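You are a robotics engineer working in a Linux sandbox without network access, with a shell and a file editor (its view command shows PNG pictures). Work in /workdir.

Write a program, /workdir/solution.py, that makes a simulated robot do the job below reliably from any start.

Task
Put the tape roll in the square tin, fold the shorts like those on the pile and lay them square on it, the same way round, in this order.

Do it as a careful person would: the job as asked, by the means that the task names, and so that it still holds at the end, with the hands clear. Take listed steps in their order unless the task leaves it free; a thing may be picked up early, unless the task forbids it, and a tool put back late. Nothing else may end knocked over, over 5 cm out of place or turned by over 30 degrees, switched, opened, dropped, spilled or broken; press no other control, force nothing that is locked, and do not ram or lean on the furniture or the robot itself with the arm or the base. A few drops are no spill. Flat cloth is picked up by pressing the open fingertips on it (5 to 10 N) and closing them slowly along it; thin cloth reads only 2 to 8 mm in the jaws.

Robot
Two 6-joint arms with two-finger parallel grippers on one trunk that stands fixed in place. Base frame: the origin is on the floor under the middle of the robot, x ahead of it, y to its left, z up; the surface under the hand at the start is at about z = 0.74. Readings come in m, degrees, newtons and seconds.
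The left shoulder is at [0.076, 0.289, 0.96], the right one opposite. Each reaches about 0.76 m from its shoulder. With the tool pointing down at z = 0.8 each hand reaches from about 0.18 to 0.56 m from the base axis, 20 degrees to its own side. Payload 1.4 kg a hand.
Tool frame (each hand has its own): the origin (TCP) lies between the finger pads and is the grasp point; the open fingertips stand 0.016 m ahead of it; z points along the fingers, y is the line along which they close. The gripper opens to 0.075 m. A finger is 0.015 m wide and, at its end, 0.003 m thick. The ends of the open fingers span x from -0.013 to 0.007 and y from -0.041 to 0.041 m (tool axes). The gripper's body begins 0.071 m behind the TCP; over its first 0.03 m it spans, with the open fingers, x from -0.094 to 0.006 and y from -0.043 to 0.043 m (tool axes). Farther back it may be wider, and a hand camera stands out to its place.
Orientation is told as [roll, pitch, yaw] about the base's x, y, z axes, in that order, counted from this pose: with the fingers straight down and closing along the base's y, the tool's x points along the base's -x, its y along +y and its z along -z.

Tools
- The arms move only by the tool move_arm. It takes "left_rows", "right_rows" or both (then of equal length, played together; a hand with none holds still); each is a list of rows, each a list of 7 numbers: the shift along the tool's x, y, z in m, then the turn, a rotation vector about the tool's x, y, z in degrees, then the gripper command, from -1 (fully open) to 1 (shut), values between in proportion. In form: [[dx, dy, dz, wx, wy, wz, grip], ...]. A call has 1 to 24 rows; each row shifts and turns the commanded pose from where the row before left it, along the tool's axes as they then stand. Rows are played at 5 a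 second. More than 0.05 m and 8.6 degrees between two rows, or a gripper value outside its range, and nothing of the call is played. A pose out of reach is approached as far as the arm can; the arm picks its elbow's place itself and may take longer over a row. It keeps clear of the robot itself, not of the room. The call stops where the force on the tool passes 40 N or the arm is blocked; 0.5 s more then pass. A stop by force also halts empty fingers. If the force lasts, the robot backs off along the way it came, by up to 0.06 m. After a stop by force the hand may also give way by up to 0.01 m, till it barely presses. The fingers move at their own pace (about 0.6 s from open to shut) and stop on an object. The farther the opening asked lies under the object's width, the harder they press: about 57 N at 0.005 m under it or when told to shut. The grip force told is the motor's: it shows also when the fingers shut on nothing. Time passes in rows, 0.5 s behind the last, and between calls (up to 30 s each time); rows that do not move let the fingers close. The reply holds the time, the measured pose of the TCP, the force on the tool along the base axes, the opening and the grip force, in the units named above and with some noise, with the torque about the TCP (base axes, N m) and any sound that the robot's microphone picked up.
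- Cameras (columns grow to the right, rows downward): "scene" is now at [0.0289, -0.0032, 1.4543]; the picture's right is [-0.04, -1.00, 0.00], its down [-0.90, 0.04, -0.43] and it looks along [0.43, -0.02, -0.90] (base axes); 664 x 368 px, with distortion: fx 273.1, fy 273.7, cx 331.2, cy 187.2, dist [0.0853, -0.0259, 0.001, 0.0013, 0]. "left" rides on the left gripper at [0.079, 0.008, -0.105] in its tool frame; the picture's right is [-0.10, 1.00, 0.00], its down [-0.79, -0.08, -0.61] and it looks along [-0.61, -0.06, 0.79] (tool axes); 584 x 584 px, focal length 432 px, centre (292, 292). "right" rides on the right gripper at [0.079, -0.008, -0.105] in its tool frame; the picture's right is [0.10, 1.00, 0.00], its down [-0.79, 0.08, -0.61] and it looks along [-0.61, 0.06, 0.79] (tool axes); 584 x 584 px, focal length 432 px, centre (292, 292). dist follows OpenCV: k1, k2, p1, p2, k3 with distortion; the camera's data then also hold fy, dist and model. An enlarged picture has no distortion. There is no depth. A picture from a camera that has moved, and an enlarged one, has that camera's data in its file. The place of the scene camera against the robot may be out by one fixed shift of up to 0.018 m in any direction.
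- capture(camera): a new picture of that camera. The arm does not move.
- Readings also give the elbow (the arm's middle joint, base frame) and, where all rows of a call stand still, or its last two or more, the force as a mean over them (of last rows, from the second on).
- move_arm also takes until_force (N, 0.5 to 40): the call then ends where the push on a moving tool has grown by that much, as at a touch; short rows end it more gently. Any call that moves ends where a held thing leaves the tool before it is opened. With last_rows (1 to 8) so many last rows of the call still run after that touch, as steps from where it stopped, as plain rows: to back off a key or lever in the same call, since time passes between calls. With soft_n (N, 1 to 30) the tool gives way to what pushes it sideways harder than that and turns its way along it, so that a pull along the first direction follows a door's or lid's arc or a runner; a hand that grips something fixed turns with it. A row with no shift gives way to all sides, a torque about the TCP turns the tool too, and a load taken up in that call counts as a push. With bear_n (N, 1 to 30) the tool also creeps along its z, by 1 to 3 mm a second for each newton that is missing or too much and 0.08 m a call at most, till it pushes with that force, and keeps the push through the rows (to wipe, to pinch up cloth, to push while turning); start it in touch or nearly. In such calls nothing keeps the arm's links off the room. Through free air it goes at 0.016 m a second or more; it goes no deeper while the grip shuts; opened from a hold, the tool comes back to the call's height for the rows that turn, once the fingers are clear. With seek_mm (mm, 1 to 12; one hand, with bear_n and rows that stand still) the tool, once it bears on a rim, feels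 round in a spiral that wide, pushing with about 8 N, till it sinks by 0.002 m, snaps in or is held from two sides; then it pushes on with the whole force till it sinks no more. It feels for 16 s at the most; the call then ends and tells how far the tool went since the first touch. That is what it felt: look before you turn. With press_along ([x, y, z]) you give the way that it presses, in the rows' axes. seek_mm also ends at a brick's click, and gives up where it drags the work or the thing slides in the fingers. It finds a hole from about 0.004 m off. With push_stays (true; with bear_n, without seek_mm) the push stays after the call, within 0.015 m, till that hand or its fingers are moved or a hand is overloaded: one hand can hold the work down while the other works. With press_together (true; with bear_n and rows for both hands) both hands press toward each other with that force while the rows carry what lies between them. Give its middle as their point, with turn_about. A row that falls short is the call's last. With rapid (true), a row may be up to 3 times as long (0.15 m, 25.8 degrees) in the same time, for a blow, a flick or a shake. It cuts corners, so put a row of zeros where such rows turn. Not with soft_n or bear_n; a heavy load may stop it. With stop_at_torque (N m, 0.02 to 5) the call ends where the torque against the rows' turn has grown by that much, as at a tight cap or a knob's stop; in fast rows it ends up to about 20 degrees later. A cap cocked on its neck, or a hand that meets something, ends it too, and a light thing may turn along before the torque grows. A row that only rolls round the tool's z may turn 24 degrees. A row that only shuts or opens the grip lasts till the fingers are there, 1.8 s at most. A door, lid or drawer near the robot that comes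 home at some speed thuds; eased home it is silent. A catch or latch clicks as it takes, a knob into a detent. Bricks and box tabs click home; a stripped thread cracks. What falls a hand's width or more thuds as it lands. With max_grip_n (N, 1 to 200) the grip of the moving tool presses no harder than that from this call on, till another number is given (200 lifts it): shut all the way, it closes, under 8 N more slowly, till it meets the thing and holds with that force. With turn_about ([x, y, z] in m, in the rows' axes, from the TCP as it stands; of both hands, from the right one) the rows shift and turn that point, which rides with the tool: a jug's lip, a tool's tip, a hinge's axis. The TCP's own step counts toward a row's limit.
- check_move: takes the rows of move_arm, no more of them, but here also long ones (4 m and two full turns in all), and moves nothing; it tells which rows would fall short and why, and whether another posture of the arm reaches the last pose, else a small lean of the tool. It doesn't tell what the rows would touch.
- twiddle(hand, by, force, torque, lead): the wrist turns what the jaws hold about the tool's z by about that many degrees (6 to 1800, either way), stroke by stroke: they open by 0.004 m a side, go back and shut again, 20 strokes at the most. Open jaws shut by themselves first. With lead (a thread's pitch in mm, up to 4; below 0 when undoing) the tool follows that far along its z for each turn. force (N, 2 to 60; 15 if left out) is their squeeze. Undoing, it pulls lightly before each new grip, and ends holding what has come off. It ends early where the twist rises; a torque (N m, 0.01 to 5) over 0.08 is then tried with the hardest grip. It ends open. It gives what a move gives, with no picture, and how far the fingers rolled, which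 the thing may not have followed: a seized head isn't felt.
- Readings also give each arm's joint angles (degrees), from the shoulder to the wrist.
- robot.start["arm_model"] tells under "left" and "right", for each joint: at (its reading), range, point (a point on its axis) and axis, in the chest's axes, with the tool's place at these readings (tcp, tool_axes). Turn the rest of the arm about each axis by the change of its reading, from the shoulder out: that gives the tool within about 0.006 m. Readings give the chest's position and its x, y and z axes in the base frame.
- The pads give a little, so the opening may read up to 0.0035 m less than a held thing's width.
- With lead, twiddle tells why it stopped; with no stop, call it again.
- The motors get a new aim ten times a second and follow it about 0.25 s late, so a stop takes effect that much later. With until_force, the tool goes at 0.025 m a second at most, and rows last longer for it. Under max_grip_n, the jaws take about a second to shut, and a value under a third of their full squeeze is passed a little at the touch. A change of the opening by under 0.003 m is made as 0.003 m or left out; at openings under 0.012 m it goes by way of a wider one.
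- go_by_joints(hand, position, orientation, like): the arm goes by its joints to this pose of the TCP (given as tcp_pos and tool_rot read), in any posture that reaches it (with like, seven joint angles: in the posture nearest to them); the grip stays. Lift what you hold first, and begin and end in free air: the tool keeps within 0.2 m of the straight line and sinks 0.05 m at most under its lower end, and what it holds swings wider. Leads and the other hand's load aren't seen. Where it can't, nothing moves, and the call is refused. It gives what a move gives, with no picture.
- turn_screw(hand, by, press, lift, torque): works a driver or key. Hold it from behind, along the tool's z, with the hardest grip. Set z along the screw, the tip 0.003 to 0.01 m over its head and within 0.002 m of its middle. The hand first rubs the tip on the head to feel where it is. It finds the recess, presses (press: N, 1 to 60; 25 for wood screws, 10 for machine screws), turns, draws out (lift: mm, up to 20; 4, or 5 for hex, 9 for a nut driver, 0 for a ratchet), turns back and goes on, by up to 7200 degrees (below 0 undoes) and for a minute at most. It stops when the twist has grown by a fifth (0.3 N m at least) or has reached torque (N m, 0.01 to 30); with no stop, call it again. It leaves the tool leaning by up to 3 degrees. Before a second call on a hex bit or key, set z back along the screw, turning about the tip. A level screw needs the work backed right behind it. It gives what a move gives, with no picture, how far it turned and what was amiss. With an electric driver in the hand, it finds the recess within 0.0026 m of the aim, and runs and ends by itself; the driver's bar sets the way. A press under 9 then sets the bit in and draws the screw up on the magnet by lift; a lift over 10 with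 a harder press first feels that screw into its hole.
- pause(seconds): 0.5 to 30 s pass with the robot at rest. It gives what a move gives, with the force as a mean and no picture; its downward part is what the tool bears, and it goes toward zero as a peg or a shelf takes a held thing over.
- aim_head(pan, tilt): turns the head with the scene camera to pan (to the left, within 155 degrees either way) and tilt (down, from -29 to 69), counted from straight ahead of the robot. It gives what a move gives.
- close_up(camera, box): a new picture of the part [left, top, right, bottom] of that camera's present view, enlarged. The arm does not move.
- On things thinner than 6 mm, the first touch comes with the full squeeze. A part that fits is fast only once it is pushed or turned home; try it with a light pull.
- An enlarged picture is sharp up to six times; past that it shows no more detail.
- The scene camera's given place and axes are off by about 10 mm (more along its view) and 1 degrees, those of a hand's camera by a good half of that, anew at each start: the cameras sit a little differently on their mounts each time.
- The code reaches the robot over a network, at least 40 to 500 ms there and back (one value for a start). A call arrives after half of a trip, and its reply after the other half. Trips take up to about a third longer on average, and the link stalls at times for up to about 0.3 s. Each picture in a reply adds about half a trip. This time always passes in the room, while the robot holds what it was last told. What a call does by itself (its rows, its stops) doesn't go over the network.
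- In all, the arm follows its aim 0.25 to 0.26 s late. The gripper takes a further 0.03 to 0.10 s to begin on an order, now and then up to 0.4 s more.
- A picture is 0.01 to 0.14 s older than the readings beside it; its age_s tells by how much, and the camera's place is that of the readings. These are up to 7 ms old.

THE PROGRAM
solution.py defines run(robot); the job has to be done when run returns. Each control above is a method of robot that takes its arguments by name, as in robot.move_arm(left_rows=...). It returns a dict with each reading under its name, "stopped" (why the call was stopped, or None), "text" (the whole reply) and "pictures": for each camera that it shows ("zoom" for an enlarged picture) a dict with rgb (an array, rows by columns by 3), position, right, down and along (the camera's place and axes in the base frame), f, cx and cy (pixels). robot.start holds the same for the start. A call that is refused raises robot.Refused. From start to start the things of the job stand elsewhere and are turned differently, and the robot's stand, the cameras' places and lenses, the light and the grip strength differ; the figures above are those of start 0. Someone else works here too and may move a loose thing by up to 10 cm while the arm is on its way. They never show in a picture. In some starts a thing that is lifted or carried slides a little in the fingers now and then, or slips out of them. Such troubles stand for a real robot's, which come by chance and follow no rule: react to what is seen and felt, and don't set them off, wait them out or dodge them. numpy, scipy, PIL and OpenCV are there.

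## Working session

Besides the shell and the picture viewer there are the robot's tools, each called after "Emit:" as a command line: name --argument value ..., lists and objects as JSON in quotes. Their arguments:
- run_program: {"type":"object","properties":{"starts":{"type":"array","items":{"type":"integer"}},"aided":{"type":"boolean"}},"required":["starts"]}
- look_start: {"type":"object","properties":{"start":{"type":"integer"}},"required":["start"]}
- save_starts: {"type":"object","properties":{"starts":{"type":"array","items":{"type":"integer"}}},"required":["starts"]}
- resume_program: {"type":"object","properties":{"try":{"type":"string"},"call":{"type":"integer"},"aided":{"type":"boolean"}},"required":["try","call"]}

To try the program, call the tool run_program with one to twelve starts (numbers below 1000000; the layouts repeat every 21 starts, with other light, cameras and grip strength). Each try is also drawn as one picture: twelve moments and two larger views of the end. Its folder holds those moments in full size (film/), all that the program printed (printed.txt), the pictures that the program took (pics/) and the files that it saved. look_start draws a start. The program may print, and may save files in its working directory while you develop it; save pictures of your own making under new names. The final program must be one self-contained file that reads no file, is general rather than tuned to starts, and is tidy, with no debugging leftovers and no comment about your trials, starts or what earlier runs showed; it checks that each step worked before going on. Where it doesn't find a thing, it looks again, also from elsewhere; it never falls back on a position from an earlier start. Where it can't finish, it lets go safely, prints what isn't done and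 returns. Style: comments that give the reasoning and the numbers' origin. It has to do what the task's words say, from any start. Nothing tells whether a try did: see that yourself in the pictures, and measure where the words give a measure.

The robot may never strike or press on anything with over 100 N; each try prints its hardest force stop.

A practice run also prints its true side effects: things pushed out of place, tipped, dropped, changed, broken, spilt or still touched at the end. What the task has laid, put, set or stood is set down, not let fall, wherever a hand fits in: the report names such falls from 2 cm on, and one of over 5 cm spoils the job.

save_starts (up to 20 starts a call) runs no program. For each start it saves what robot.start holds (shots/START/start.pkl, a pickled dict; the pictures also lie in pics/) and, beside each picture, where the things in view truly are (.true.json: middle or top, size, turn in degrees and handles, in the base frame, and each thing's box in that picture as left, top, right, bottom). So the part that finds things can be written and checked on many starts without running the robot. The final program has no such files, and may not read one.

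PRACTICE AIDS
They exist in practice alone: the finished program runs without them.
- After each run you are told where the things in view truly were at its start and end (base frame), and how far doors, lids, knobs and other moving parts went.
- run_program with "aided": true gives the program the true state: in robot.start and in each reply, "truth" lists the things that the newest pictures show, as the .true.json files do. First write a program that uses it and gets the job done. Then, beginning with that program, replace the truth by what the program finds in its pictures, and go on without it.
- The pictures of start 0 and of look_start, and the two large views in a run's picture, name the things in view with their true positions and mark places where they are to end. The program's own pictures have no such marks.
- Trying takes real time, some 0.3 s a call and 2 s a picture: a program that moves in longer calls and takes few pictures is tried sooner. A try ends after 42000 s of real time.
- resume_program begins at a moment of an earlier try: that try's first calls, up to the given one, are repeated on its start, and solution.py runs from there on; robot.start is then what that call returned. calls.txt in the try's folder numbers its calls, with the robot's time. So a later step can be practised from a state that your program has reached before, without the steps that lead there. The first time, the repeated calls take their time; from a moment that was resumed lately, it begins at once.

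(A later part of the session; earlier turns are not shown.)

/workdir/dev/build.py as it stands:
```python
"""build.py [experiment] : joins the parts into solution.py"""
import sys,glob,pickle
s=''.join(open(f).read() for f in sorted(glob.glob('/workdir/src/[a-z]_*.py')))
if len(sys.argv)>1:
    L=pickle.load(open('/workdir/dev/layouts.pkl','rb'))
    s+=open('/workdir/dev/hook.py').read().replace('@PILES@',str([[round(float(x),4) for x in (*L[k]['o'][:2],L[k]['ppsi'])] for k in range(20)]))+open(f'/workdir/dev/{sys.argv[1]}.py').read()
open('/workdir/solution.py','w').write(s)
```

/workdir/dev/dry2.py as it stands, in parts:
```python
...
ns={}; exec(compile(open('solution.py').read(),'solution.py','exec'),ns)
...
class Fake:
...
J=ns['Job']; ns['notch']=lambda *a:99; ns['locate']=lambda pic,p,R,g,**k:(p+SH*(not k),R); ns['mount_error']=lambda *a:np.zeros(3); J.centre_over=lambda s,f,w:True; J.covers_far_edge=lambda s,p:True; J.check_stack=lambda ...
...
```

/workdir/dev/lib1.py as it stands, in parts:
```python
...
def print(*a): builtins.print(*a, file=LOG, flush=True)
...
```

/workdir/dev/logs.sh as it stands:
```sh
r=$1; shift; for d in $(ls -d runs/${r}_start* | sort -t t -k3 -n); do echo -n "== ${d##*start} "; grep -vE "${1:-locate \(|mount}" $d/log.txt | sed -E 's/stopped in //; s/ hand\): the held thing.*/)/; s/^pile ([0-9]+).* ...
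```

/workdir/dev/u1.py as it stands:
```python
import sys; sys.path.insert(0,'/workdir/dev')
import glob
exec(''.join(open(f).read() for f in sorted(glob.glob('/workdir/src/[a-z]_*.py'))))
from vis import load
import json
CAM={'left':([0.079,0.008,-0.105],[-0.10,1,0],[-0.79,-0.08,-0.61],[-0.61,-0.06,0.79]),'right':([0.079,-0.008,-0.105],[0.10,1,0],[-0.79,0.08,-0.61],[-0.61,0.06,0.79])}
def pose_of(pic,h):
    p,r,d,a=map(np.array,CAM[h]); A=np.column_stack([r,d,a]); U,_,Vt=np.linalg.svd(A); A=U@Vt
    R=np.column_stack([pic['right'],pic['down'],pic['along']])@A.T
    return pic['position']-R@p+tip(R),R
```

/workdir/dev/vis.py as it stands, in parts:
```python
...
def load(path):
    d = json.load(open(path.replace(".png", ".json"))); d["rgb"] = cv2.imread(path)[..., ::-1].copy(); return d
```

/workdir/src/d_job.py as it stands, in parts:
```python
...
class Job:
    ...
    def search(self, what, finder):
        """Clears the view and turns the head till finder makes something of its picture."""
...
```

```bash
cd /workdir; bash dev/logs.sh 029 "locate \(|mount|pick|place|withdraw|sight| re |stop"; python dev/piles.py 029 -1 4 0.0013
```

```text
== 147 L0| pinch l w=5.9 d=(1,4,7)
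folded HL(2.1,-31.7,1.8) HR(0.5,-31.7,0.2) WR(47.5,-19.0,0.6) WL(47.9,-16.5,1.3) N(47.3,0.6,0.8) top 0.768 0.51 w (746,749)| pinch l w=6.3 d=(22,-4,6) r w=7.3 d=(12,-1,1)|notch 97.5|up HL(4.9,-29.3,2.2) HR(2.2,-30.8,0.4) WR(46.1,-18.8,0.7) WL(45.3,-17.7,1.8) N(45.2,0.5,1.3) top 0.807 0.45 w (46,73)| lifted (46,73)
landed (91,-19) (43,66)| covers True
mid HL(15.3,-25.5,3.3) HR(21.2,-29.3,1.4) WR(30.0,-15.4,1.6) WL(29.3,-15.3,4.2) N(28.5,3.6,3.9) top 0.829 0.3 w (43,66)|at l (68,-28,37)|at r (53,-218,32)|at l (33,-33,27)|at r (25,-224,22)| PLAY failed 144.0 None [(left hand out of reach, approached as far as the arm can, "row 1 (row 1: the arm cant take that pose from this posture; short by 0.0 m and 3.0 degrees)")]
end HL(14.7,-26.1,3.4) HR(19.0,-30.6,2.8) WR(26.6,-15.5,3.7) WL(25.1,-15.6,5.3) N(23.8,3.5,4.4) top 0.81 0.32 w (749,749)|
== 148 L1| pinch l w=5.6 d=(-1,-7,-1)
folded HL(0.2,-31.7,2.1) HR(0.2,-31.9,0.2) WR(48.0,-19.6,0.4) WL(47.1,-18.7,1.1) N(47.5,-0.9,2.3) top 0.773 0.51 w (747,747)| pinch l w=8.1 d=(19,-4,1) r w=7.7 d=(26,-4,-8)|notch 67.0|up HL(5.6,-30.8,2.7) HR(4.4,-32.0,0.3) WR(46.8,-19.4,0.5) WL(45.4,-18.7,1.6) N(45.5,-0.8,2.6) top 0.81 0.44 w (77,77)| lifted (77,77)
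landed (159,-58) (56,81)| covers True
mid HL(20.7,-29.1,2.3) HR(22.8,-29.9,3.3) WR(31.6,-17.7,0.4) WL(30.7,-17.8,2.3) N(31.5,0.5,3.7) top 0.821 0.3 w (56,81)|at l (70,-22,38)|at r (57,-226,32)|at l (31,-28,23)|at r (24,-229,25)
end HL(16.9,-29.5,3.3) HR(18.5,-29.8,4.9) WR(28.0,-17.8,3.4) WL(26.3,-17.9,4.8) N(26.9,0.9,5.5) top 0.802 0.32 w (750,747)|
== 149 L2| pinch l w=2.2 d=(-6,-5,0)
folded HL(0.7,-29.4,2.9) HR(0.2,-31.8,0.3) WR(47.8,-19.1,0.6) WL(47.0,-17.4,1.6) N(47.3,0.4,1.2) top 0.769 0.51 w (750,746)| pinch l w=7.0 d=(20,-11,-2) r w=6.8 d=(14,-2,-5)|notch 58.0|up HL(5.6,-28.9,2.7) HR(3.8,-30.6,0.6) WR(46.1,-20.1,0.6) WL(44.6,-19.2,1.8) N(46.0,-1.1,2.0) top 0.814 0.43 w (70,66)| lifted (70,66)
landed (154,-64) (58,61)| covers True
mid HL(18.7,-29.4,3.3) HR(21.1,-31.0,3.8) WR(32.0,-18.8,0.6) WL(30.8,-18.0,2.6) N(32.0,0.3,2.6) top 0.828 0.31 w (58,61)|at l (71,-22,34)|at r (56,-229,33)|at l (33,-28,23)|at r (25,-235,25)
end HL(14.6,-29.4,3.3) HR(17.1,-30.8,4.1) WR(28.0,-18.9,3.6) WL(26.0,-18.1,5.1) N(27.3,0.5,4.8) top 0.806 0.33 w (746,750)|
== 150 L3| pinch l w=4.9 d=(-0,-9,6)
folded HL(0.4,-32.4,1.5) HR(0.2,-31.8,0.2) WR(48.0,-19.5,0.4) WL(47.3,-18.2,1.3) N(47.2,-0.4,2.2) top 0.774 0.51 w (748,748)| pinch l w=6.5 d=(17,-5,1) r w=7.0 d=(11,-1,1)|notch 97.5|up HL(4.2,-30.1,2.1) HR(3.2,-31.4,0.3) WR(46.3,-20.1,0.4) WL(44.5,-20.0,1.6) N(45.8,-1.7,2.5) top 0.812 0.44 w (65,70)| lifted (65,70)
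landed (181,-72) (62,62)| covers True
mid HL(19.7,-28.6,3.2) HR(20.8,-29.4,5.2) WR(32.2,-19.9,0.3) WL(31.3,-20.0,1.9) N(33.1,-1.5,2.4) top 0.836 0.31 w (62,62)|at l (63,-31,48)|at r (52,-208,35)|at l (34,-33,24)|at r (25,-208,25)
end HL(15.8,-29.0,3.3) HR(16.8,-29.8,5.4) WR(28.9,-20.3,2.7) WL(27.4,-20.3,4.8) N(29.6,-1.7,5.4) top 0.799 0.32 w (751,751)|
== 152 L5| pinch l w=2.1 d=(0,1,-1)
folded HL(-0.6,-29.8,2.3) HR(0.2,-31.8,0.2) WR(47.9,-19.5,0.5) WL(46.5,-18.9,1.6) N(47.4,-0.6,2.1) top 0.772 0.51 w (744,750)| pinch l w=6.9 d=(25,-4,0) r w=7.8 d=(8,-5,-8)|notch 80.5|up HL(2.6,-27.8,2.5) HR(2.5,-31.3,1.0) WR(46.4,-19.9,0.6) WL(43.6,-21.0,1.3) N(45.8,-2.5,3.0) top 0.814 0.45 w (63,75)| lifted (63,75)
landed (189,-60) (45,66)| covers True
mid HL(19.6,-28.7,3.3) HR(20.9,-31.3,3.6) WR(33.7,-17.5,0.3) WL(31.3,-19.3,2.2) N(32.6,-0.1,2.4) top 0.822 0.32 w (45,66)|at l (72,-26,33)|at r (54,-233,24)|at l (35,-26,27)|at r (26,-232,23)
end HL(15.4,-28.4,3.3) HR(16.4,-31.1,3.6) WR(29.9,-16.8,2.5) WL(26.9,-18.7,4.7) N(27.9,0.7,5.9) top 0.806 0.34 w (747,750)|
== 153 L6| pinch l w=4.1 d=(1,-10,5)
folded HL(2.1,-32.3,1.1) HR(0.1,-31.8,0.2) WR(48.0,-19.8,0.5) WL(48.6,-16.6,1.2) N(47.8,0.2,0.7) top 0.769 0.52 w (747,747)| pinch l w=8.1 d=(12,-4,7) r w=8.1 d=(19,1,-1)|notch 149.0|up HL(6.9,-31.9,1.8) HR(4.8,-31.8,0.8) WR(46.1,-19.2,0.5) WL(45.9,-16.6,1.6) N(44.8,0.6,0.8) top 0.811 0.44 w (78,78)| lifted (78,78)
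landed (136,-27) (56,63)| covers True
mid HL(10.7,-26.8,3.4) HR(13.5,-25.8,3.6) WR(33.0,-11.5,0.4) WL(32.4,-10.5,1.5) N(29.0,6.8,0.5) top 0.826 0.3 w (56,63)|at l (50,-25,33)|at r (57,-210,31)|at l (44,-34,34)|at r (26,-215,23)
end HL(9.9,-27.9,3.4) HR(11.7,-27.7,4.2) WR(30.2,-14.6,2.1) WL(28.9,-14.4,4.4) N(27.9,4.3,3.3) top 0.809 0.32 w (751,747)|
== 155 L8| pinch l w=2.0 d=(1,4,1)
folded HL(0.1,-31.4,1.8) HR(0.1,-31.8,0.2) WR(48.0,-19.4,0.4) WL(46.7,-18.9,1.4) N(47.3,-0.6,2.2) top 0.771 0.51 w (747,746)| pinch l w=7.0 d=(26,-1,8) r w=6.2 d=(7,10,-8)|notch 110.0|up HL(2.9,-29.9,1.8) HR(2.1,-30.6,0.2) WR(46.7,-19.3,0.5) WL(45.2,-18.5,1.8) N(45.6,-0.5,2.4) top 0.811 0.43 w (69,62)| lifted (69,62)
landed (171,-79) (60,40)| covers False
mid HL(11.9,-29.1,3.3) HR(13.1,-29.5,4.7) WR(22.0,-18.8,3.7) WL(18.1,-20.0,5.1) N(24.4,-1.5,4.9) top 0.837 0.2 w (58,40)
landed (171,-79) (56,39)| covers False
mid HL(11.1,-29.8,3.3) HR(13.7,-29.8,4.7) WR(22.9,-18.8,3.7) WL(18.9,-20.3,4.9) N(24.4,-1.5,5.1) top 0.836 0.21 w (55,39)
landed (171,-79) (53,39)| covers False
mid HL(11.7,-30.4,3.3) HR(13.7,-30.3,4.7) WR(23.1,-18.6,3.7) WL(19.2,-20.2,5.2) N(23.9,-1.4,5.2) top 0.835 0.21 w (51,39)|at l (72,-32,34)|at r (58,-228,33)|at l (30,-32,23)|at r (25,-227,23)
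end HL(11.7,-30.4,3.2) HR(13.8,-30.4,4.6) WR(23.1,-18.6,3.6) WL(19.3,-20.3,4.9) N(23.9,-1.4,5.1) top 0.831 0.26 w (750,749)|
== 158 L11| pinch l w=2.5 d=(0,-11,-1)
folded HL(0.0,-30.8,2.7) HR(0.1,-31.8,0.3) WR(48.0,-19.7,0.4) WL(46.9,-19.3,1.5) N(47.6,-1.0,2.4) top 0.773 0.51 w (750,748)| pinch l w=6.9 d=(22,1,-2) r w=7.6 d=(14,-2,-8)|notch 50.5|up HL(4.2,-29.0,2.8) HR(3.0,-30.9,0.4) WR(46.7,-20.6,0.4) WL(45.0,-20.8,1.6) N(46.7,-2.3,2.6) top 0.805 0.44 w (67,76)| lifted (67,76)
landed (187,-59) (65,61)| covers True
mid HL(19.3,-29.3,3.2) HR(21.2,-29.9,4.3) WR(33.3,-16.9,0.3) WL(31.8,-17.9,1.6) N(32.9,1.0,2.6) top 0.822 0.32 w (63,61)|at l (71,-21,32)|at r (54,-228,28)|at l (34,-26,20)|at r (25,-230,25)
end HL(14.9,-29.4,3.3) HR(16.7,-29.9,4.6) WR(29.4,-16.7,3.1) WL(27.3,-17.7,4.6) N(28.0,1.3,5.7) top 0.8 0.33 w (750,750)|
== 160 L13| pinch l w=6.2 d=(3,1,7)
folded HL(-1.0,-32.7,1.7) HR(0.3,-31.8,0.1) WR(47.7,-19.2,0.6) WL(45.3,-18.2,1.4) N(46.4,-2.6,4.4) top 0.792 0.51 w (749,749)| pinch l w=6.2 d=(28,5,-4) r w=7.9 d=(34,4,-6)|notch 9.0|up HL(1.1,-28.7,2.3) HR(0.2,-31.1,0.3) WR(47.6,-18.9,0.6) WL(44.6,-19.4,1.3) N(45.4,-3.1,4.9) top 0.808 0.47 w (41,77)| pinch r w=3.1 d=(-2,-1,-5)|notch 11.0|up HL(2.1,-28.6,2.5) HR(0.1,-30.8,0.3) WR(47.6,-18.9,0.6) WL(44.3,-20.3,1.1) N(45.5,-2.9,4.2) top 0.809 0.47 w (41,31)| pinch r w=4.6 d=(3,0,-5)|notch 7.5|up HL(3.9,-29.4,2.8) HR(0.1,-30.7,0.3) WR(47.6,-18.9,0.6) WL(43.5,-21.8,0.6) N(45.7,-3.6,3.5) top 0.812 0.47 w (41,43)| pinch r w=4.8 d=(6,2,-5)|notch 2.0|up HL(4.9,-30.5,2.4) HR(0.1,-30.7,0.3) WR(47.6,-18.9,0.6) WL(43.0,-22.6,0.6) N(45.7,-4.3,3.2) top 0.817 0.47 w (41,48)| pinch l w=8.9 d=(27,3,1) r w=4.3 d=(26,2,-7)|notch 21.0|up HL(7.7,-25.2,3.4) HR(-0.0,-27.0,0.3) WR(47.3,-18.3,0.6) WL(42.7,-21.9,0.8) N(45.0,-3.7,3.6) top 0.829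 0.44 w (86,41)| pinch r w=3.4 d=(5,3,-6)|notch 30.0|up HL(8.3,-26.5,3.4) HR(0.1,-26.7,0.4) WR(47.2,-18.2,0.6) WL(42.6,-21.8,0.8) N(44.9,-3.4,3.5) top 0.829 0.43 w (86,34)| pinch r w=4.3 d=(3,4,-5)|notch 30.5|up HL(8.6,-28.1,2.8) HR(0.2,-26.5,0.4) WR(47.2,-18.2,0.6) WL(42.6,-21.8,0.8) N(45.0,-3.3,3.2) top 0.83 0.44 w (86,43)| pinch r w=4.3 d=(1,4,-5)|notch 25.5|up HL(9.8,-25.3,2.4) HR(0.2,-26.4,0.4) WR(47.1,-18.2,0.6) WL(42.5,-21.8,0.8) N(44.9,-3.3,3.3) top 0.829 0.44 w (86,43)| pinch l w=7.7 d=(30,0,2) r w=8.4 d=(28,5,-2)|notch 113.5|up HL(13.8,-26.8,2.7) HR(3.7,-25.6,0.6) WR(46.5,-18.9,0.5) WL(42.0,-22.3,0.8) N(44.9,-3.7,3.0) top 0.814 0.39 w (77,79)| lifted (77,79)
landed (163,-60) (72,72)| covers True
mid HL(10.4,-25.3,3.4) HR(22.3,-24.1,3.4) WR(22.1,-20.4,3.4) WL(20.8,-18.5,3.6) N(22.0,-0.8,4.1) top 0.824 0.27 w (72,72)|at l (65,-24,22)|at r (50,-223,34)|at l (38,-25,26)|at r (27,-228,25)
end HL(7.2,-25.6,3.3) HR(19.0,-24.0,3.4) WR(21.4,-20.3,3.4) WL(20.6,-18.5,3.5) N(21.1,-0.8,3.6) top 0.814 0.3 w (749,749)|
== 162 L15| pinch l w=2.3 d=(-3,-6,-1)
folded HL(1.6,-32.0,1.8) HR(0.1,-31.8,0.2) WR(48.0,-19.6,0.5) WL(48.0,-17.5,1.2) N(47.6,0.0,1.1) top 0.768 0.51 w (750,750)| pinch l w=7.9 d=(22,-8,7) r w=7.5 d=(11,-2,-2)|notch 88.0|up HL(5.2,-30.0,2.1) HR(2.7,-29.9,0.3) WR(46.0,-20.6,0.5) WL(45.4,-19.1,1.7) N(46.4,-1.2,1.6) top 0.811 0.43 w (79,72)| lifted (79,72)
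landed (128,-41) (62,60)| covers True
mid HL(21.3,-27.4,2.6) HR(24.2,-28.4,2.0) WR(30.1,-16.8,0.6) WL(29.6,-15.3,3.5) N(29.7,1.9,4.9) top 0.82 0.3 w (62,61)|at l (63,-27,27)|at r (58,-218,33)|at l (38,-33,26)|at r (26,-226,26)
end HL(17.2,-28.7,3.3) HR(20.1,-29.8,3.6) WR(26.8,-18.1,3.6) WL(25.2,-16.6,4.9) N(25.2,1.3,5.0) top 0.806 0.31 w (750,750)|
== 164 L17| pinch l w=5.9 d=(-3,-12,-0)
folded HL(0.4,-32.0,1.7) HR(0.1,-31.8,0.2) WR(48.0,-19.6,0.4) WL(47.3,-18.5,1.3) N(47.5,-0.5,2.1) top 0.772 0.51 w (746,749)| pinch l w=7.3 d=(11,-4,5) r w=7.6 d=(14,-3,-2)|notch 110.0|up HL(4.3,-30.1,2.5) HR(2.8,-31.4,0.4) WR(46.5,-19.5,0.4) WL(45.4,-18.9,1.6) N(45.6,-0.7,2.3) top 0.812 0.45 w (69,73)| lifted (69,73)
landed (188,-59) (63,66)| covers True
mid HL(20.8,-28.1,3.0) HR(22.4,-30.0,4.8) WR(32.6,-19.0,0.3) WL(31.3,-19.6,1.7) N(32.8,-1.1,2.6) top 0.825 0.31 w (63,63)|at l (71,-26,38)|at r (53,-229,31)|at l (27,-33,23)|at r (25,-232,23)
end HL(16.5,-28.2,3.3) HR(17.9,-30.2,5.2) WR(29.1,-19.4,2.9) WL(27.1,-19.9,4.6) N(28.8,-1.2,5.6) top 0.802 0.32 w (749,749)|
== 165 L18| pinch l w=6.3 d=(1,-11,2)
folded HL(0.9,-32.8,1.6) HR(0.1,-32.0,0.2) WR(48.0,-19.7,0.5) WL(46.8,-16.5,1.3) N(47.2,-1.0,2.9) top 0.787 0.5 w (750,748)| pinch l w=7.1 d=(27,1,-8) r w=4.2 d=(14,-2,-2)|notch 67.5|up HL(4.4,-30.6,2.7) HR(3.1,-31.2,1.7) WR(47.2,-20.2,0.5) WL(45.5,-18.5,1.2) N(46.5,-1.7,2.9) top 0.81 0.46 w (67,42)| lifted (67,42)
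landed (162,-55) (38,42)| covers True
mid HL(19.7,-25.9,3.3) HR(21.2,-27.0,2.7) WR(33.2,-16.2,0.2) WL(31.8,-16.3,1.8) N(31.5,2.5,2.4) top 0.824 0.31 w (38,42)|at l (76,-22,27)|at r (56,-220,36)|at l (33,-28,23)|at r (26,-223,23)
end HL(15.0,-26.1,3.3) HR(17.0,-27.2,3.3) WR(29.1,-15.6,2.8) WL(26.9,-15.8,4.8) N(26.1,3.3,4.7) top 0.807 0.33 w (745,750)|
```

View /workdir/m0.png

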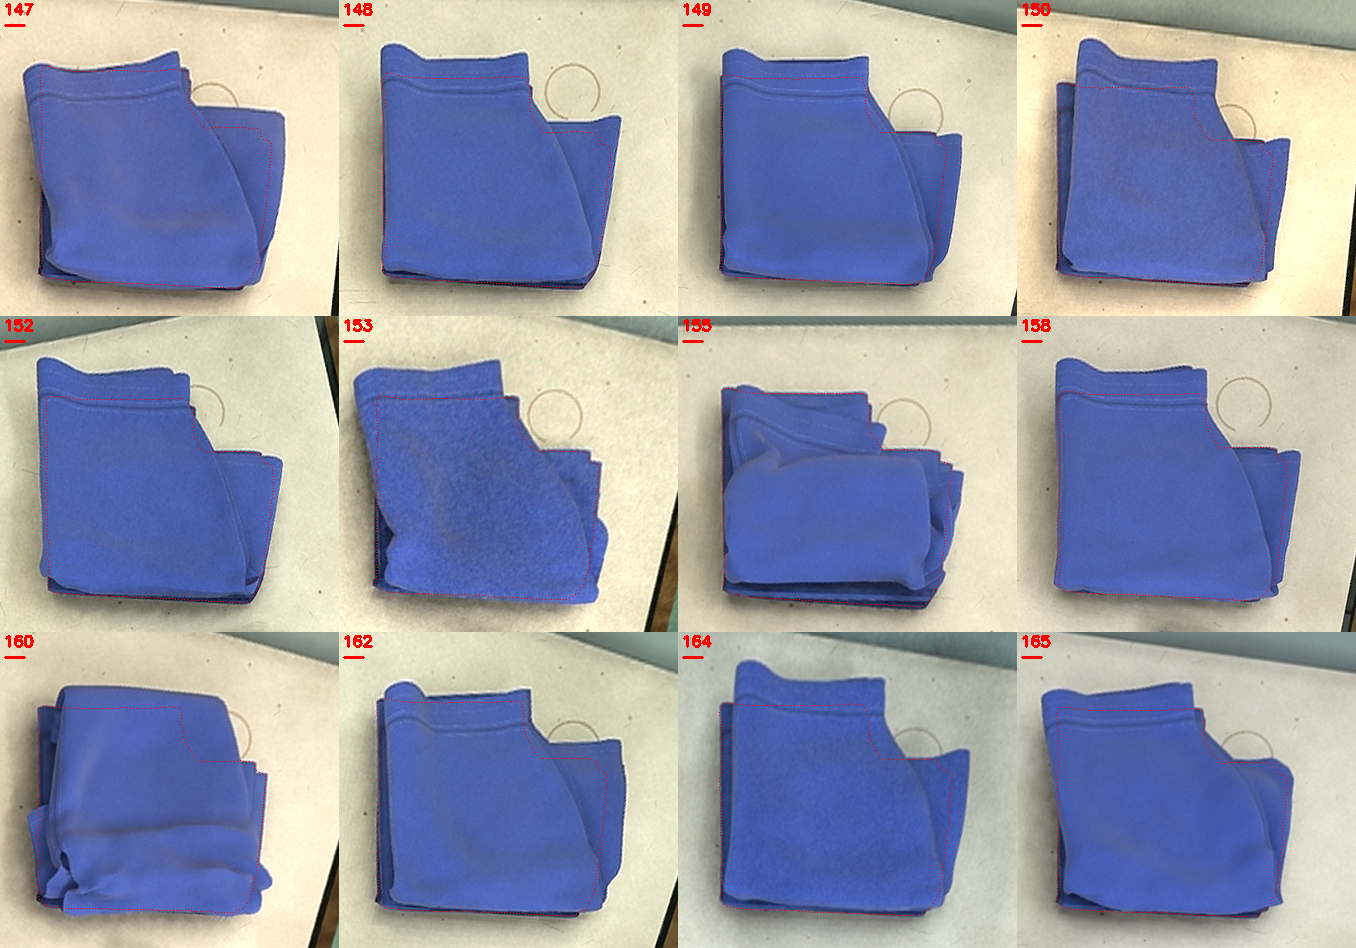

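```bash
cd /workdir; ls runs/029_start155 runs/029_start155/pics runs/029_start155/film | tr '\n' ' '; tail -45 runs/029_start155/calls.txt | cut -c1-160; cat dev/mont.py
```

```text
runs/029_start155: calls.txt film film.png log.txt pics printed.txt solution.py  runs/029_start155/film: 00_0s.png 01_11s.png 02_26s.png 03_41s.png 04_55s.png 05_80s.png 06_85s.png 07_103s.png 08_124s.png 09_140s.png 10_155s.png 11_167s.png  runs/029_start155/pics: 000_left.json 000_left.png 000_right.json 000_right.png 000_scene.json 000_scene.png 005_scene.json 005_scene.png 008_left.json 008_left.png 009_right.json 009_right.png 012_scene.json 012_scene.png 016_right.json 016_right.png 018_right.json 018_right.png 026_right.json 026_right.png 029_right.json 029_right.png 037_scene.json 037_scene.png 038_scene.json 038_scene.png 041_left.json 041_left.png 045_left.json 045_left.png 049_left.json 049_left.png 052_left.json 052_left.png 065_scene.json 065_scene.png 066_zoom.json 066_zoom.png 067_scene.json 067_scene.png 070_left.json 070_left.png 071_right.json 071_right.png 075_left.json 075_left.png 076_right.json 076_right.png 081_left.json 081_left.png 082_right.json 082_right.png 086_left.json 086_left.png 087_right.json 087_right.png 096_right.json 096_right.png 097_zoom.json 097_zoom.png 107_scene.json 107_scene.png 108_zoom.json 108_zoom.png 116_scene.json 116_scene.png 117_zoom.json 117_zoom.png 125_scene.json 125_scene.png 126_zoom.json 126_zoom.png 127_left.json 127_left.png 128_right.json 128_right.png 130_left.json 130_left.png 131_right.json 131_right.png 137_zoom.json 137_zoom.png 138_scene.json 138_scene.png 72 105.8 s capture
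73 107.9 s move_arm
74 109.1 s move_arm
75 110.3 s move_arm
76 115.8 s move_arm
77 117.2 s move_arm
78 118.5 s move_arm
79 118.6 s capture
80 118.8 s close_up
81 124.5 s move_arm
82 125.5 s move_arm
83 126.6 s pause
84 128.4 s move_arm
85 129.3 s move_arm
86 130.5 s move_arm
87 132.1 s move_arm
88 132.2 s capture
89 132.4 s close_up
90 136.6 s move_arm
91 137.7 s pause
92 139.7 s move_arm
93 140.8 s move_arm
94 142.1 s move_arm
95 143.7 s move_arm
96 143.8 s capture
97 143.9 s close_up
98 148.4 s move_arm
99 149.5 s pause
100 151.4 s move_arm
101 152.5 s move_arm
102 153.7 s move_arm
103 155.3 s move_arm
104 155.4 s capture
105 155.6 s close_up
106 155.7 s capture
107 156.3 s capture
108 157.9 s move_arm
109 157.9 s capture
110 158.7 s capture
111 160.4 s move_arm
112 161.8 s move_arm
113 163.4 s move_arm
114 166.8 s move_arm
115 166.9 s close_up
116 167.0 s capture
import sys
from PIL import Image, ImageDraw
out=sys.argv[1]; cols=int(sys.argv[2]); w=int(sys.argv[3]); fs=sys.argv[4:]
ims=[]
for f in fs:
    box=None
    if '@' in f: f,box=f.split('@'); box=tuple(map(int,box.split(',')))
    a=Image.open(f).convert('RGB')
    if box: a=a.crop(box)
    a=a.resize((w,int(a.height*w/a.width)),Image.LANCZOS)
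    ImageDraw.Draw(a).text((3,3),f.split('/')[-1],fill=(255,255,0)); ims.append(a)
rows=[ims[i:i+cols] for i in range(0,len(ims),cols)]
H=sum(max(a.height for a in r) for r in rows)
im=Image.new('RGB',(w*cols,H)); y=0
for r in rows:
    for j,a in enumerate(r): im.paste(a,(j*w,y))
    y+=max(a.height for a in r)
im.save(out)
```

```bash
cd /workdir; d=runs/029_start155; python dev/mont.py m0.png 3 520 $d/pics/097_zoom.png $d/film/08_124s.png $d/pics/108_zoom.png $d/film/09_140s.png $d/pics/117_zoom.png $d/film/10_155s.png
```

```text
(no output)
```

View /workdir/m0.png

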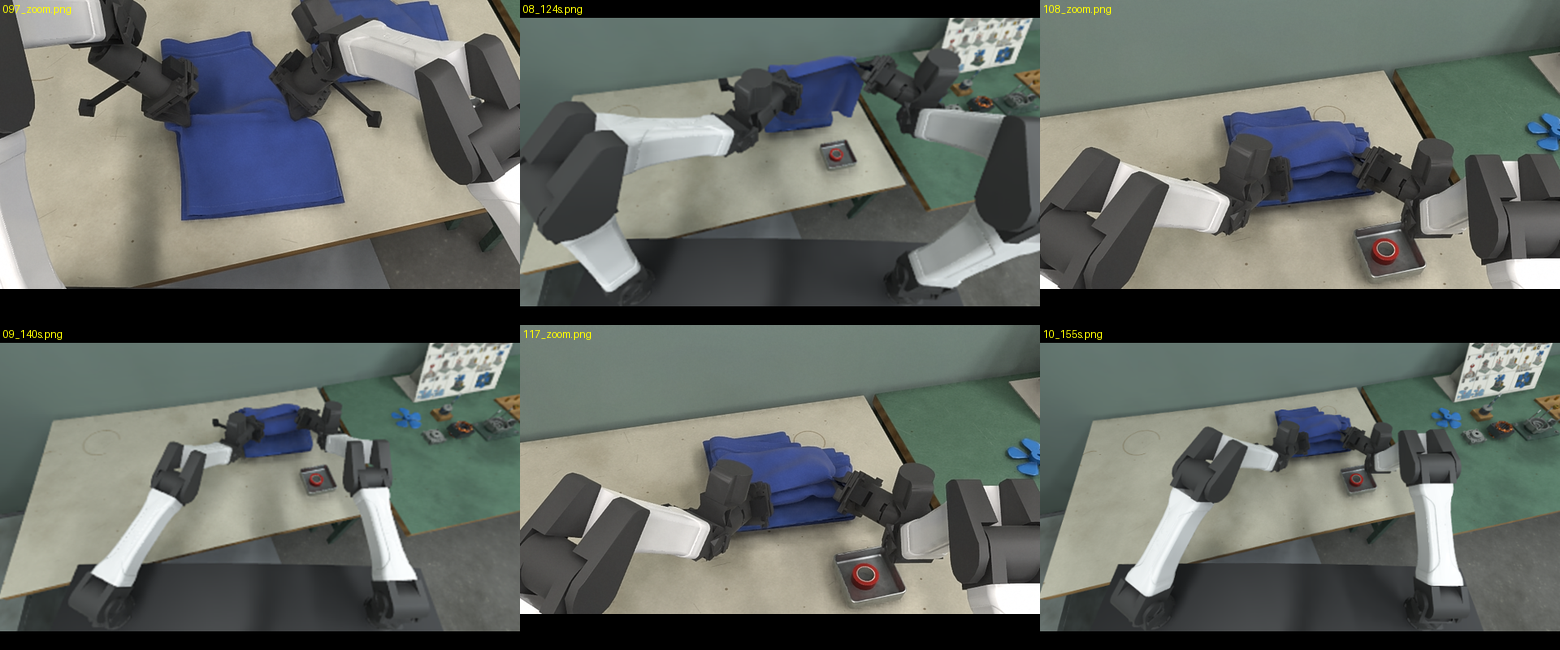

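```bash
cd /workdir; cat > dev/swt.py <<'E'
import glob,sys,re
for run in sys.argv[1:]:
  for d in sorted(glob.glob(f'runs/{run}_start*'),key=lambda d:int(d.split('start')[1])):
    L=[l.split() for l in open(d+'/calls.txt') if re.match(r'\d+ [\d.]+ s',l)]
    log=open(d+'/log.txt').read()
    out=[]
    for i,l in enumerate(L):
        if l[3]=='pause' and i>5:
            out.append((round(float(l[1])-float(L[i-1][1]),1), round(float(L[i+1][1])-float(l[1]),1)))
    m=re.search(r'mid (.*?) top',log)
    print(d[5:], log.split('\n')[0], out, re.findall(r'landed (\S+)',log)[:1], m and re.findall(r'(HR|WR|N)\(([-\d.]+)',m.group(1)))
E
python dev/swt.py 023 029; cat dev/dry2.py
```

```text
023_start147 pile 0 0.5387 -0.1803 2.6757 [(1.1, 2.0)] ['(83,-25)'] [('HR', '25.7'), ('WR', '28.6'), ('N', '26.7')]
023_start148 pile 1 0.4899 -0.0795 0.3824 [(1.0, 1.9)] ['(154,-61)'] [('HR', '9.4'), ('WR', '18.6'), ('N', '27.8')]
023_start153 pile 6 0.5168 -0.2151 15.5658 [(1.2, 1.6)] ['(132,-31)'] [('HR', '20.2'), ('WR', '31.5'), ('N', '30.5')]
023_start154 pile 7 0.5724 -0.0148 10.9577 [(1.1, 1.5)] ['(165,-62)'] [('HR', '21.6'), ('WR', '30.0'), ('N', '28.5')]
023_start156 pile 9 0.3476 -0.2183 11.0848 [(1.1, 1.5)] ['(155,-81)'] [('HR', '25.0'), ('WR', '29.7'), ('N', '30.6')]
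023_start159 pile 12 0.6499 -0.0488 -15.1032 [(1.1, 1.6)] ['(84,-52)'] [('HR', '18.7'), ('WR', '24.3'), ('N', '23.8')]
023_start160 pile 13 0.4332 -0.1883 20.5391 [(1.1, 1.6)] ['(158,-66)'] [('HR', '23.6'), ('WR', '28.0'), ('N', '26.7')]
023_start161 pile 14 0.4779 -0.1385 10.5194 [(1.2, 1.8)] ['(164,-84)'] [('HR', '22.1'), ('WR', '30.8'), ('N', '28.2')]
023_start162 pile 15 0.4223 -0.2535 4.5371 [(1.1, 1.5)] ['(122,-47)'] [('HR', '24.4'), ('WR', '27.9'), ('N', '28.2')]
023_start163 pile 16 0.4171 -0.1598 -3.1639 [(1.1, 1.4)] ['(184,-82)'] [('HR', '23.0'), ('WR', '30.1'), ('N', '29.6')]
023_start164 pile 17 0.4394 -0.1373 1.0957 [(1.1, 1.6)] ['(184,-64)'] [('HR', '24.3'), ('WR', '27.1'), ('N', '28.5')]
023_start166 pile 19 0.6418 0.0314 3.2801 [(1.1, 1.8)] ['(152,-47)'] [('HR', '16.1'), ('WR', '29.4'), ('N', '30.0')]
029_start147 pile 0 0.5387 -0.1803 2.6757 [(1.1, 1.5)] ['(91,-19)'] [('HR', '21.2'), ('WR', '30.0'), ('N', '28.5')]
029_start148 pile 1 0.4899 -0.0795 0.3824 [(1.1, 1.4)] ['(159,-58)'] [('HR', '22.8'), ('WR', '31.6'), ('N', '31.5')]
029_start149 pile 2 0.4181 -0.1337 0.3865 [(1.2, 1.4)] ['(154,-64)'] [('HR', '21.1'), ('WR', '32.0'), ('N', '32.0')]
029_start150 pile 3 0.4582 -0.1741 3.0189 [(1.3, 1.7)] ['(181,-72)'] [('HR', '20.8'), ('WR', '32.2'), ('N', '33.1')]
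029_start152 pile 5 0.4925 -0.0456 -14.2838 [(1.1, 1.4)] ['(189,-60)'] [('HR', '20.9'), ('WR', '33.7'), ('N', '32.6')]
029_start153 pile 6 0.5168 -0.2151 15.5658 [(1.2, 1.9)] ['(136,-27)'] [('HR', '13.5'), ('WR', '33.0'), ('N', '29.0')]
029_start155 pile 8 0.5863 0.0316 12.8404 [(1.1, 1.8), (1.1, 2.0), (1.1, 1.9)] ['(171,-79)'] [('HR', '13.1'), ('WR', '22.0'), ('N', '24.4')]
029_start158 pile 11 0.4621 -0.064 12.1561 [(1.3, 1.6)] ['(187,-59)'] [('HR', '21.2'), ('WR', '33.3'), ('N', '32.9')]
029_start160 pile 13 0.4332 -0.1883 20.5391 [(1.1, 1.4)] ['(163,-60)'] [('HR', '22.3'), ('WR', '22.1'), ('N', '22.0')]
029_start162 pile 15 0.4223 -0.2535 4.5371 [(1.2, 1.6)] ['(128,-41)'] [('HR', '24.2'), ('WR', '30.1'), ('N', '29.7')]
029_start164 pile 17 0.4394 -0.1373 1.0957 [(1.2, 1.5)] ['(188,-59)'] [('HR', '22.4'), ('WR', '32.6'), ('N', '32.8')]
029_start165 pile 18 0.4809 -0.1513 7.7503 [(1.0, 1.6)] ['(162,-55)'] [('HR', '21.2'), ('WR', '33.2'), ('N', '31.5')]
"""dry run of solution.py with a perfect robot and faked hand vision"""
import sys, json, pickle, glob, numpy as np, cv2
ns={}; exec(compile(open('solution.py').read(),'solution.py','exec'),ns)
from scipy.spatial.transform import Rotation as Rot
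def balls(h,p,R):
    g=ns; q,_=g['joints'](h,p+g['tip'](R),R); out,ac=g['axes'](q[0]); up,fo,li=(g['rot'](ac,-r)@out for r in (90-q[1],103.76-q[1]-q[2],90-q[1]-q[2]-q[3]))
    S=g['base'](h)+0.02*out; E=S+0.264*up; W=E+0.2522*fo; V=W+0.074*li; t=np.linspace(0,1,8)[:,None]; T=lambda x,z:p+R@[x,0,z]
    return [(n,a+t*(b-a),r) for n,a,b,r in (('up',S,E,.045),('fore',E,W,.035),('wr',W,V,.04),('j6',V,T(-.044,-.11),.035),('body',T(-.075,-.085),T(-.01,-.085),.025),('cam',T(0,-.1),T(.079,-.105),.015))]
def gap(A,B): return min((round(float(np.linalg.norm(a[:,None]-b,axis=2).min()-r-s),3),n,m) for n,a,r in balls('left',*A) for m,b,s in balls('right',*B))
class Fake:
    class Refused(Exception): pass
    def __init__(s,k):
        s.start=pickle.load(open(f'shots/{k}/start.pkl','rb')); s.start['truth']=json.load(open(f'shots/{k}/pics/000_scene.true.json'))['things']
        s.start['pictures']['scene']=pickle.load(open(f'runs/013_start{k}/data.pkl','rb'))['park','scene']['pic'] if k>7 else pickle.load(open(f'runs/003_start{k+21}/views.pkl','rb'))['scene']['pictures']['scene']
        s.r=dict(s.start); s.t=0; s.n=0; s.bad=[]; s.gaps={}
        s.P={h:(np.array(s.r[h+'_tcp_pos']),Rot.from_euler('xyz',s.r[h+'_tool_rot'],degrees=True).as_matrix()@ns['DOWN']) for h in ('left','right')}
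    def move_arm(s,left_rows=None,right_rows=None,rapid=False,**kw):
        k=3 if rapid else 1; s.r=dict(s.r); s.n+=1; tr={h:[s.P[h]]*24 for h in s.P}
        for h,rows in (('left',left_rows),('right',right_rows)):
            if not rows: continue
            assert len(rows)<=24; p,R=s.P[h]
            for i,r in enumerate(rows):
                assert np.linalg.norm(r[:3])<=0.05*k and np.linalg.norm(r[3:6])<=8.6*k and -1<=r[6]<=1,r
                p=p+R@r[:3]; R=R@Rot.from_rotvec(r[3:6],degrees=True).as_matrix()
                tr[h][i]=(p,R); q,L=ns['joints'](h,p+ns['tip'](R),R)
                if L>0.514 or (abs(q[3:])>[88,88,118]).any():
                    import traceback; s.bad.append((h[0],[f.name for f in traceback.extract_stack() if f.name not in ('g','play','move_arm','run','<module>')][-3:],round(L,3),q[3:].round()))
            s.P[h]=(p,R); s.r[h+'_tcp_pos']=list(p); s.r[h+'_tool_rot']=list(Rot.from_matrix(R@ns['DOWN']).as_euler('xyz',degrees=True)); n=len(rows)
            if kw.get('max_grip_n'): s.tape=kw['max_grip_n']<100
            s.r[h+'_width']=max(0.049 if s.__dict__.get('tape') else 0.014,(1-rows[-1][6])*0.0375)
        import traceback; w='/'.join([f.name for f in traceback.extract_stack() if f.name not in ('g','play','move_arm','run','<module>')][:2])
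        s.gaps[w]=min([s.gaps.get(w,(1,))]+[gap(tr['left'][i],tr['right'][i])+(i,n) for i in range(n)])
        s.t+=0.2*n+0.8; s.r['time']=s.t
        return s.r
    def __getattr__(s,n): return lambda **kw: s.r
J=ns['Job']; ns['notch']=lambda *a:99; ns['locate']=lambda pic,p,R,g,**k:(p+SH*(not k),R); ns['mount_error']=lambda *a:np.zeros(3); J.centre_over=lambda s,f,w:True; J.covers_far_edge=lambda s,p:True; J.check_stack=lambda s,p:s.arms.park()
ft=ns['find_tape']; pt=J.place_tape; pi=J.pinch
def place(s,tin): pt(s,tin); ns['find_tape']=lambda pic,**k: tin[0]
def pinch(s,poses,*a,**k):
    r=pi(s,poses,*a,**k); pic=F.r['pictures']['scene']
    if not F.__dict__.get('half'):
        F.half=True; f=ns['shorts_frame'](max(ns['cloths'](pic,0.003,0.007),key=lambda c:c.area)); pic['rgb']=pic['rgb'].copy()
        cv2.fillPoly(pic['rgb'],[ns['project'](pic,[f.point(a,b) for a,b in ((0.05,0.005),(0.05,0.4),(-0.55,0.4),(-0.55,0.005))]).astype(np.int32)],(150,145,125))
    return r
J.place_tape=place; J.pinch=pinch
for k in sys.argv[2:] or range(20):
    SH=np.array(eval(sys.argv[1])); ns['find_tape']=ft; F=Fake(int(k)); ns['run'](F); print(k,'t',round(F.t),'calls',F.n,len(F.bad),{str(b[:2]):b[2:] for b in F.bad} or '',{k:v for k,v in F.gaps.items() if v[0]<0.045} or '')
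```

```bash
cd /workdir; cat runs/029_start155/log.txt | head -40; python dev/build.py; sed -e 's/^for k in sys.argv.*$/if 0:/' dev/dry2.py > dev/drylib.py; cat > dev/dry3.py <<'E'
"""joint steps in the swing"""
exec(open('dev/drylib.py').read())
sd=J.swing_down
def swing(s,sw):
    ma=F.move_arm
    def m(**k):
        if k.get('rapid'):
            for h in ('left','right'):
                p,R=F.P[h]; qs=[ns['joints'](h,p+ns['tip'](R),R)[0]]
                for r in k[h+'_rows']:
                    p=p+R@r[:3]; R=R@Rot.from_rotvec(r[3:6],degrees=True).as_matrix(); qs.append(ns['joints'](h,p+ns['tip'](R),R)[0])
                print('  ',h[0],*[str(np.round(d).astype(int)).replace('  ',' ').replace('  ',' ') for d in np.diff(qs,axis=0)])
        return ma(**k)
    F.move_arm=m; sd(s,sw); F.move_arm=ma
J.swing_down=swing
for k in sys.argv[2:] or range(20):
    SH=np.array(eval(sys.argv[1])); ns['find_tape']=ft; F=Fake(int(k)); print(k); ns['run'](F)
E
python dev/dry3.py "0,0,0" 0 1 2 3 5 6 8 11 13 15 17 18
```

```text
pile 8 0.5863 0.0316 12.8404
  mount {'l': '(5,6,-4)', 'r': '(-4,5,12)'}
  pick True (399,-51,752) 0.0477
  place (497,-235,754) 0.0476 34.5
  withdraw 40
    locate (3,18,-1)
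    locate (3,18,-2)
  sight l(-1,-21,-0)(-0,1,-4)
    locate (13,40,3)
    locate (8,40,1)
  sight l(-7,-40,2)(-2,1,-3)
  pinch l w=2.0 d=(1,4,1) r=[1 0 0] F=[ 1 -1 -1  4  6  2]
folded HL(0.1,-31.4,1.8) HR(0.1,-31.8,0.2) WR(48.0,-19.4,0.4) WL(46.7,-18.9,1.4) N(47.3,-0.6,2.2) top 0.771 0.51 w (747,746)
    locate (-5,19,4)
    locate (3,17,-0)
    locate (-5,20,4)
    locate (-5,32,2)
  sight l(2,-20,-12)(4,1,-1) r(1,-32,-9)(3,2,1)
    locate (-0,15,1)
    locate (5,23,-6)
    locate (5,23,6)
    locate (2,24,-6)
  sight l(-7,-22,-10)(0,1,-5) r(-5,-24,-0)(3,1,-1)
  pinch l w=7.0 d=(26,-1,8) r=[-3  2  1] F=[ 1 -1 -1  4  6  2] r w=6.2 d=(7,10,-8) r=[2 7 2] F=[ 0  0  3  5 10 -2]
notch 110.0
up HL(2.9,-29.9,1.8) HR(2.1,-30.6,0.2) WR(46.7,-19.3,0.5) WL(45.2,-18.5,1.8) N(45.6,-0.5,2.4) top 0.811 0.43 w (69,62)
  lifted (69,62)
landed (171,-79) (60,40)
  covers False
mid HL(11.9,-29.1,3.3) HR(13.1,-29.5,4.7) WR(22.0,-18.8,3.7) WL(18.1,-20.0,5.1) N(24.4,-1.5,4.9) top 0.837 0.2 w (58,40)
landed (171,-79) (56,39)
  covers False
mid HL(11.1,-29.8,3.3) HR(13.7,-29.8,4.7) WR(22.9,-18.8,3.7) WL(18.9,-20.3,4.9) N(24.4,-1.5,5.1) top 0.836 0.21 w (55,39)
landed (171,-79) (53,39)
  covers False
mid HL(11.7,-30.4,3.3) HR(13.7,-30.3,4.7) WR(23.1,-18.6,3.7) WL(19.2,-20.2,5.2) N(23.9,-1.4,5.2) top 0.835 0.21 w (51,39)
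    re (6,4,0)
at l (72,-32,34)
    re None
at r (58,-228,33)
0
   l [ 13 18 -20 2 -13 1] [ 8 20 -34 1 -12 0] [-1 6 9 -2 5 0] [ -1 15 -13 8 3 -2]
   r [ 14 27 -15 -17 -10 9] [ 6 16 -28 9 -5 4] [ 0 10 20 -30 0 0] [ 1 15 -4 2 -3 -4]
1
   l [ 12 20 -22 0 -12 4] [ 9 15 -20 -12 -16 8] [-3 8 0 8 10 -7] [ 1 10 0 -3 -4 -3]
   r [ 6 31 -15 -17 -5 3] [ 2 17 -31 13 -2 1] [ 0 9 21 -31 0 0] [ 0 14 -1 -1 -1 -1]
2
   l [ 14 14 -12 -6 -13 7] [ 9 9 -16 -3 -14 9] [-2 9 8 -7 7 -6] [ 1 11 -2 0 -4 -8]
   r [ 17 30 -9 -27 -13 10] [ 6 16 -25 6 -5 4] [ 0 12 21 -33 0 0] [ 0 16 -1 -3 -2 -4]
3
   l [ 13 15 -16 0 -13 2] [ 10 14 -21 -6 -17 5] [-3 8 4 1 10 -4] [ 0 11 -1 -3 -4 -1]
   r [ 15 29 -21 -4 -9 2] [ 7 15 -26 6 -6 6] [ 0 9 22 -31 0 0] [ 0 14 -2 1 -3 -6]
5
   l [ 10 25 -27 1 -9 3] [ 5 19 -27 -7 -7 5] [-1 6 6 3 3 -4] [ 0 11 -3 1 -2 -4]
   r [-11 34 -8 -25 10 -3] [ -3 17 -26 9 3 -1] [ 0 13 21 -34 0 0] [ 0 17 0 -7 1 2]
6
   l [ 14 12 -12 0 -14 0] [ 6 16 -31 7 -2 -2] [ 2 7 12 -10 -6 2] [ -2 15 -12 8 5 -1]
   r [ 14 24 -25 7 -6 -1] [ 6 21 -44 26 -2 0] [ 0 4 27 -31 0 0] [ 2 11 3 -8 -9 0]
8
   l [ 12 21 -24 3 -12 1] [ 7 21 -38 7 -8 1] [-1 5 13 -8 2 0] [ 1 13 -4 -2 -3 1]
   r [ 5 29 -32 1 -5 1] [ 7 20 -31 -4 -21 0] [-5 10 0 4 19 1] [ 1 10 0 -1 -6 -3]
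11
   l [ 14 13 -11 -6 -13 7] [ 10 7 -11 -9 -16 11] [-2 11 3 -2 9 -8] [ 1 11 -2 1 -4 -8]
   r [ 10 25 -16 -18 -9 10] [ 4 18 -35 15 -4 3] [ 0 6 24 -30 0 0] [ 0 13 -2 3 -2 -4]
13
   l [ 14 5 0 -8 -13 3] [ 11 4 -4 -11 -18 7] [-3 11 1 0 10 -5] [ 0 11 -1 -1 -4 -4]
   r [ 14 23 -23 3 -7 1] [ 6 20 -43 26 -2 -1] [ 0 3 28 -31 0 -1] [ 2 10 6 -9 -9 0]
15
   l [ 13 12 -13 0 -13 1] [ 9 16 -27 0 -13 1] [-1 7 8 -4 5 -1] [ 1 15 -9 2 -5 2]
   r [ 19 25 -19 3 -10 -3] [ 8 16 -33 21 -3 -1] [ 0 10 21 -31 0 0] [ 3 14 3 -11 -10 0]
17
   l [ 14 14 -13 -4 -13 5] [ 10 8 -12 -11 -18 10] [-3 11 0 2 11 -7] [ 1 10 0 -2 -4 -5]
   r [ 16 29 -12 -21 -12 9] [ 6 16 -25 6 -5 4] [ 0 11 21 -32 0 0] [ 0 15 -1 -2 -2 -4]
18
   l [ 13 15 -16 1 -13 1] [ 9 18 -31 2 -12 1] [-1 6 9 -4 4 0] [ 1 15 -9 1 -5 2]
   r [ 13 27 -25 3 -7 0] [ 7 15 -29 8 -5 7] [ 0 8 22 -29 0 0] [ 1 14 -5 4 -4 -6]
```

```bash
cd /workdir; for s in "-0.005,0.025,0.003" "-0.015,0.025,0" "0.01,0.02,0" "0,0.04,0"; do python dev/dry3.py " $s" 8 6; done; python - <<'E'
import pickle
s=pickle.load(open('/workdir/shots/0/start.pkl','rb')); print(s['arm_model']['left'] if not isinstance(s['arm_model']['left'],dict) else {k:(v if k!='joints' else [ (j['range']) for j in v]) for k,v in s['arm_model']['left'].items()})
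E
```

```text
8
   l [ 12 20 -23 3 -12 1] [ 7 20 -36 5 -8 0] [-1 7 8 -5 2 0] [ -1 15 -12 8 2 -2]
   r [ 6 28 -29 -1 -6 3] [ 6 18 -31 3 -15 3] [-3 12 1 -3 13 -1] [ 2 11 -1 -1 -9 -3]
6
   l [ 14 10 -9 -1 -14 0] [ 7 14 -28 6 -2 -2] [ 2 7 12 -11 -6 2] [ -1 15 -12 7 3 0]
   r [ 16 22 -23 9 -6 -3] [ 8 16 -35 21 -4 1] [ 0 8 22 -29 0 0] [ 2 12 1 -6 -9 -1]
8
   l [ 12 20 -23 3 -12 1] [ 6 21 -40 12 -4 -1] [ 1 7 12 -11 -3 2] [ -1 14 -12 9 4 -2]
   r [ 7 28 -29 -1 -6 3] [ 6 17 -30 1 -17 3] [-3 13 0 -2 14 -1] [ 2 10 0 -1 -9 -3]
6
   l [ 14 10 -8 -2 -14 0] [ 7 14 -28 5 -3 -2] [ 1 6 12 -10 -5 2] [ -1 15 -12 7 4 -1]
   r [ 16 21 -20 4 -8 -1] [ 7 16 -37 25 -3 -2] [ 0 7 22 -29 0 0] [ 2 12 3 -9 -10 0]
8
   l [ 12 20 -23 3 -12 1] [ 8 22 -37 3 -11 1] [-2 4 13 -4 5 -1] [ 0 12 -4 1 -1 0]
   r [ 6 29 -31 0 -6 2] [ 7 18 -28 -3 -21 1] [-4 11 0 2 18 0] [ 1 10 0 1 -4 -3]
6
   l [ 13 10 -8 -2 -13 1] [ 10 14 -24 -2 -14 1] [-1 7 8 -3 5 0] [ 1 15 -9 2 -6 2]
   r [ 15 23 -23 8 -6 -3] [ 7 18 -40 25 -3 -1] [ 0 6 24 -30 0 0] [ 2 11 3 -9 -10 0]
8
   l [ 12 20 -23 3 -12 0] [ 5 20 -41 13 -2 -2] [ 1 7 12 -12 -4 2] [ -1 14 -12 9 5 -2]
   r [ 7 28 -28 -3 -7 4] [ 6 17 -30 2 -16 4] [-3 13 0 -3 13 -2] [ 2 10 -1 0 -8 -4]
6
   l [ 14 9 -7 -2 -14 0] [ 7 13 -26 4 -3 -2] [ 1 7 12 -10 -5 2] [ -1 15 -12 7 5 -1]
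   r [ 17 21 -19 6 -8 -2] [ 8 15 -35 25 -3 -2] [ 0 8 21 -29 0 0] [ 3 12 4 -10 -11 0]
{'at': [34.56, 21.6, 0.0, 84.72, 73.32, 89.62, 34.39], 'range': [[-148.0, 173.0], [-88.0, 118.0], [0.0, 0.0], [2.0, 175.0], [-88.0, 88.0], [2.0, 178.0], [-118.0, 118.0]], 'point': [[0.06, 0.3, -0.0409], [0.0765, 0.2886, 0.0], [0.0765, 0.2886, 0.0], [0.1565, 0.2335, 0.2455], [0.364, 0.0906, 0.2342], [0.3969, 0.0679, 0.1604], [0.3645, 0.09, 0.1249]], 'axis': [[0.0, 0.0, -1.0], [0.5673, 0.8235, 0.0], [0.0, 0.0, 0.0], [0.5673, 0.8235, 0.0], [0.5673, 0.8235, 0.0], [0.8235, -0.5673, 0.0062], [-0.0013, 0.009, 1.0]], 'slides': [False, False, False, False, False, False, False], 'tcp': [0.3206, 0.089, -0.0062], 'tool_axes': [[-1.0, 0.0031, -0.0014], [0.0031, 1.0, -0.009], [0.0013, -0.009, -1.0]]}
```

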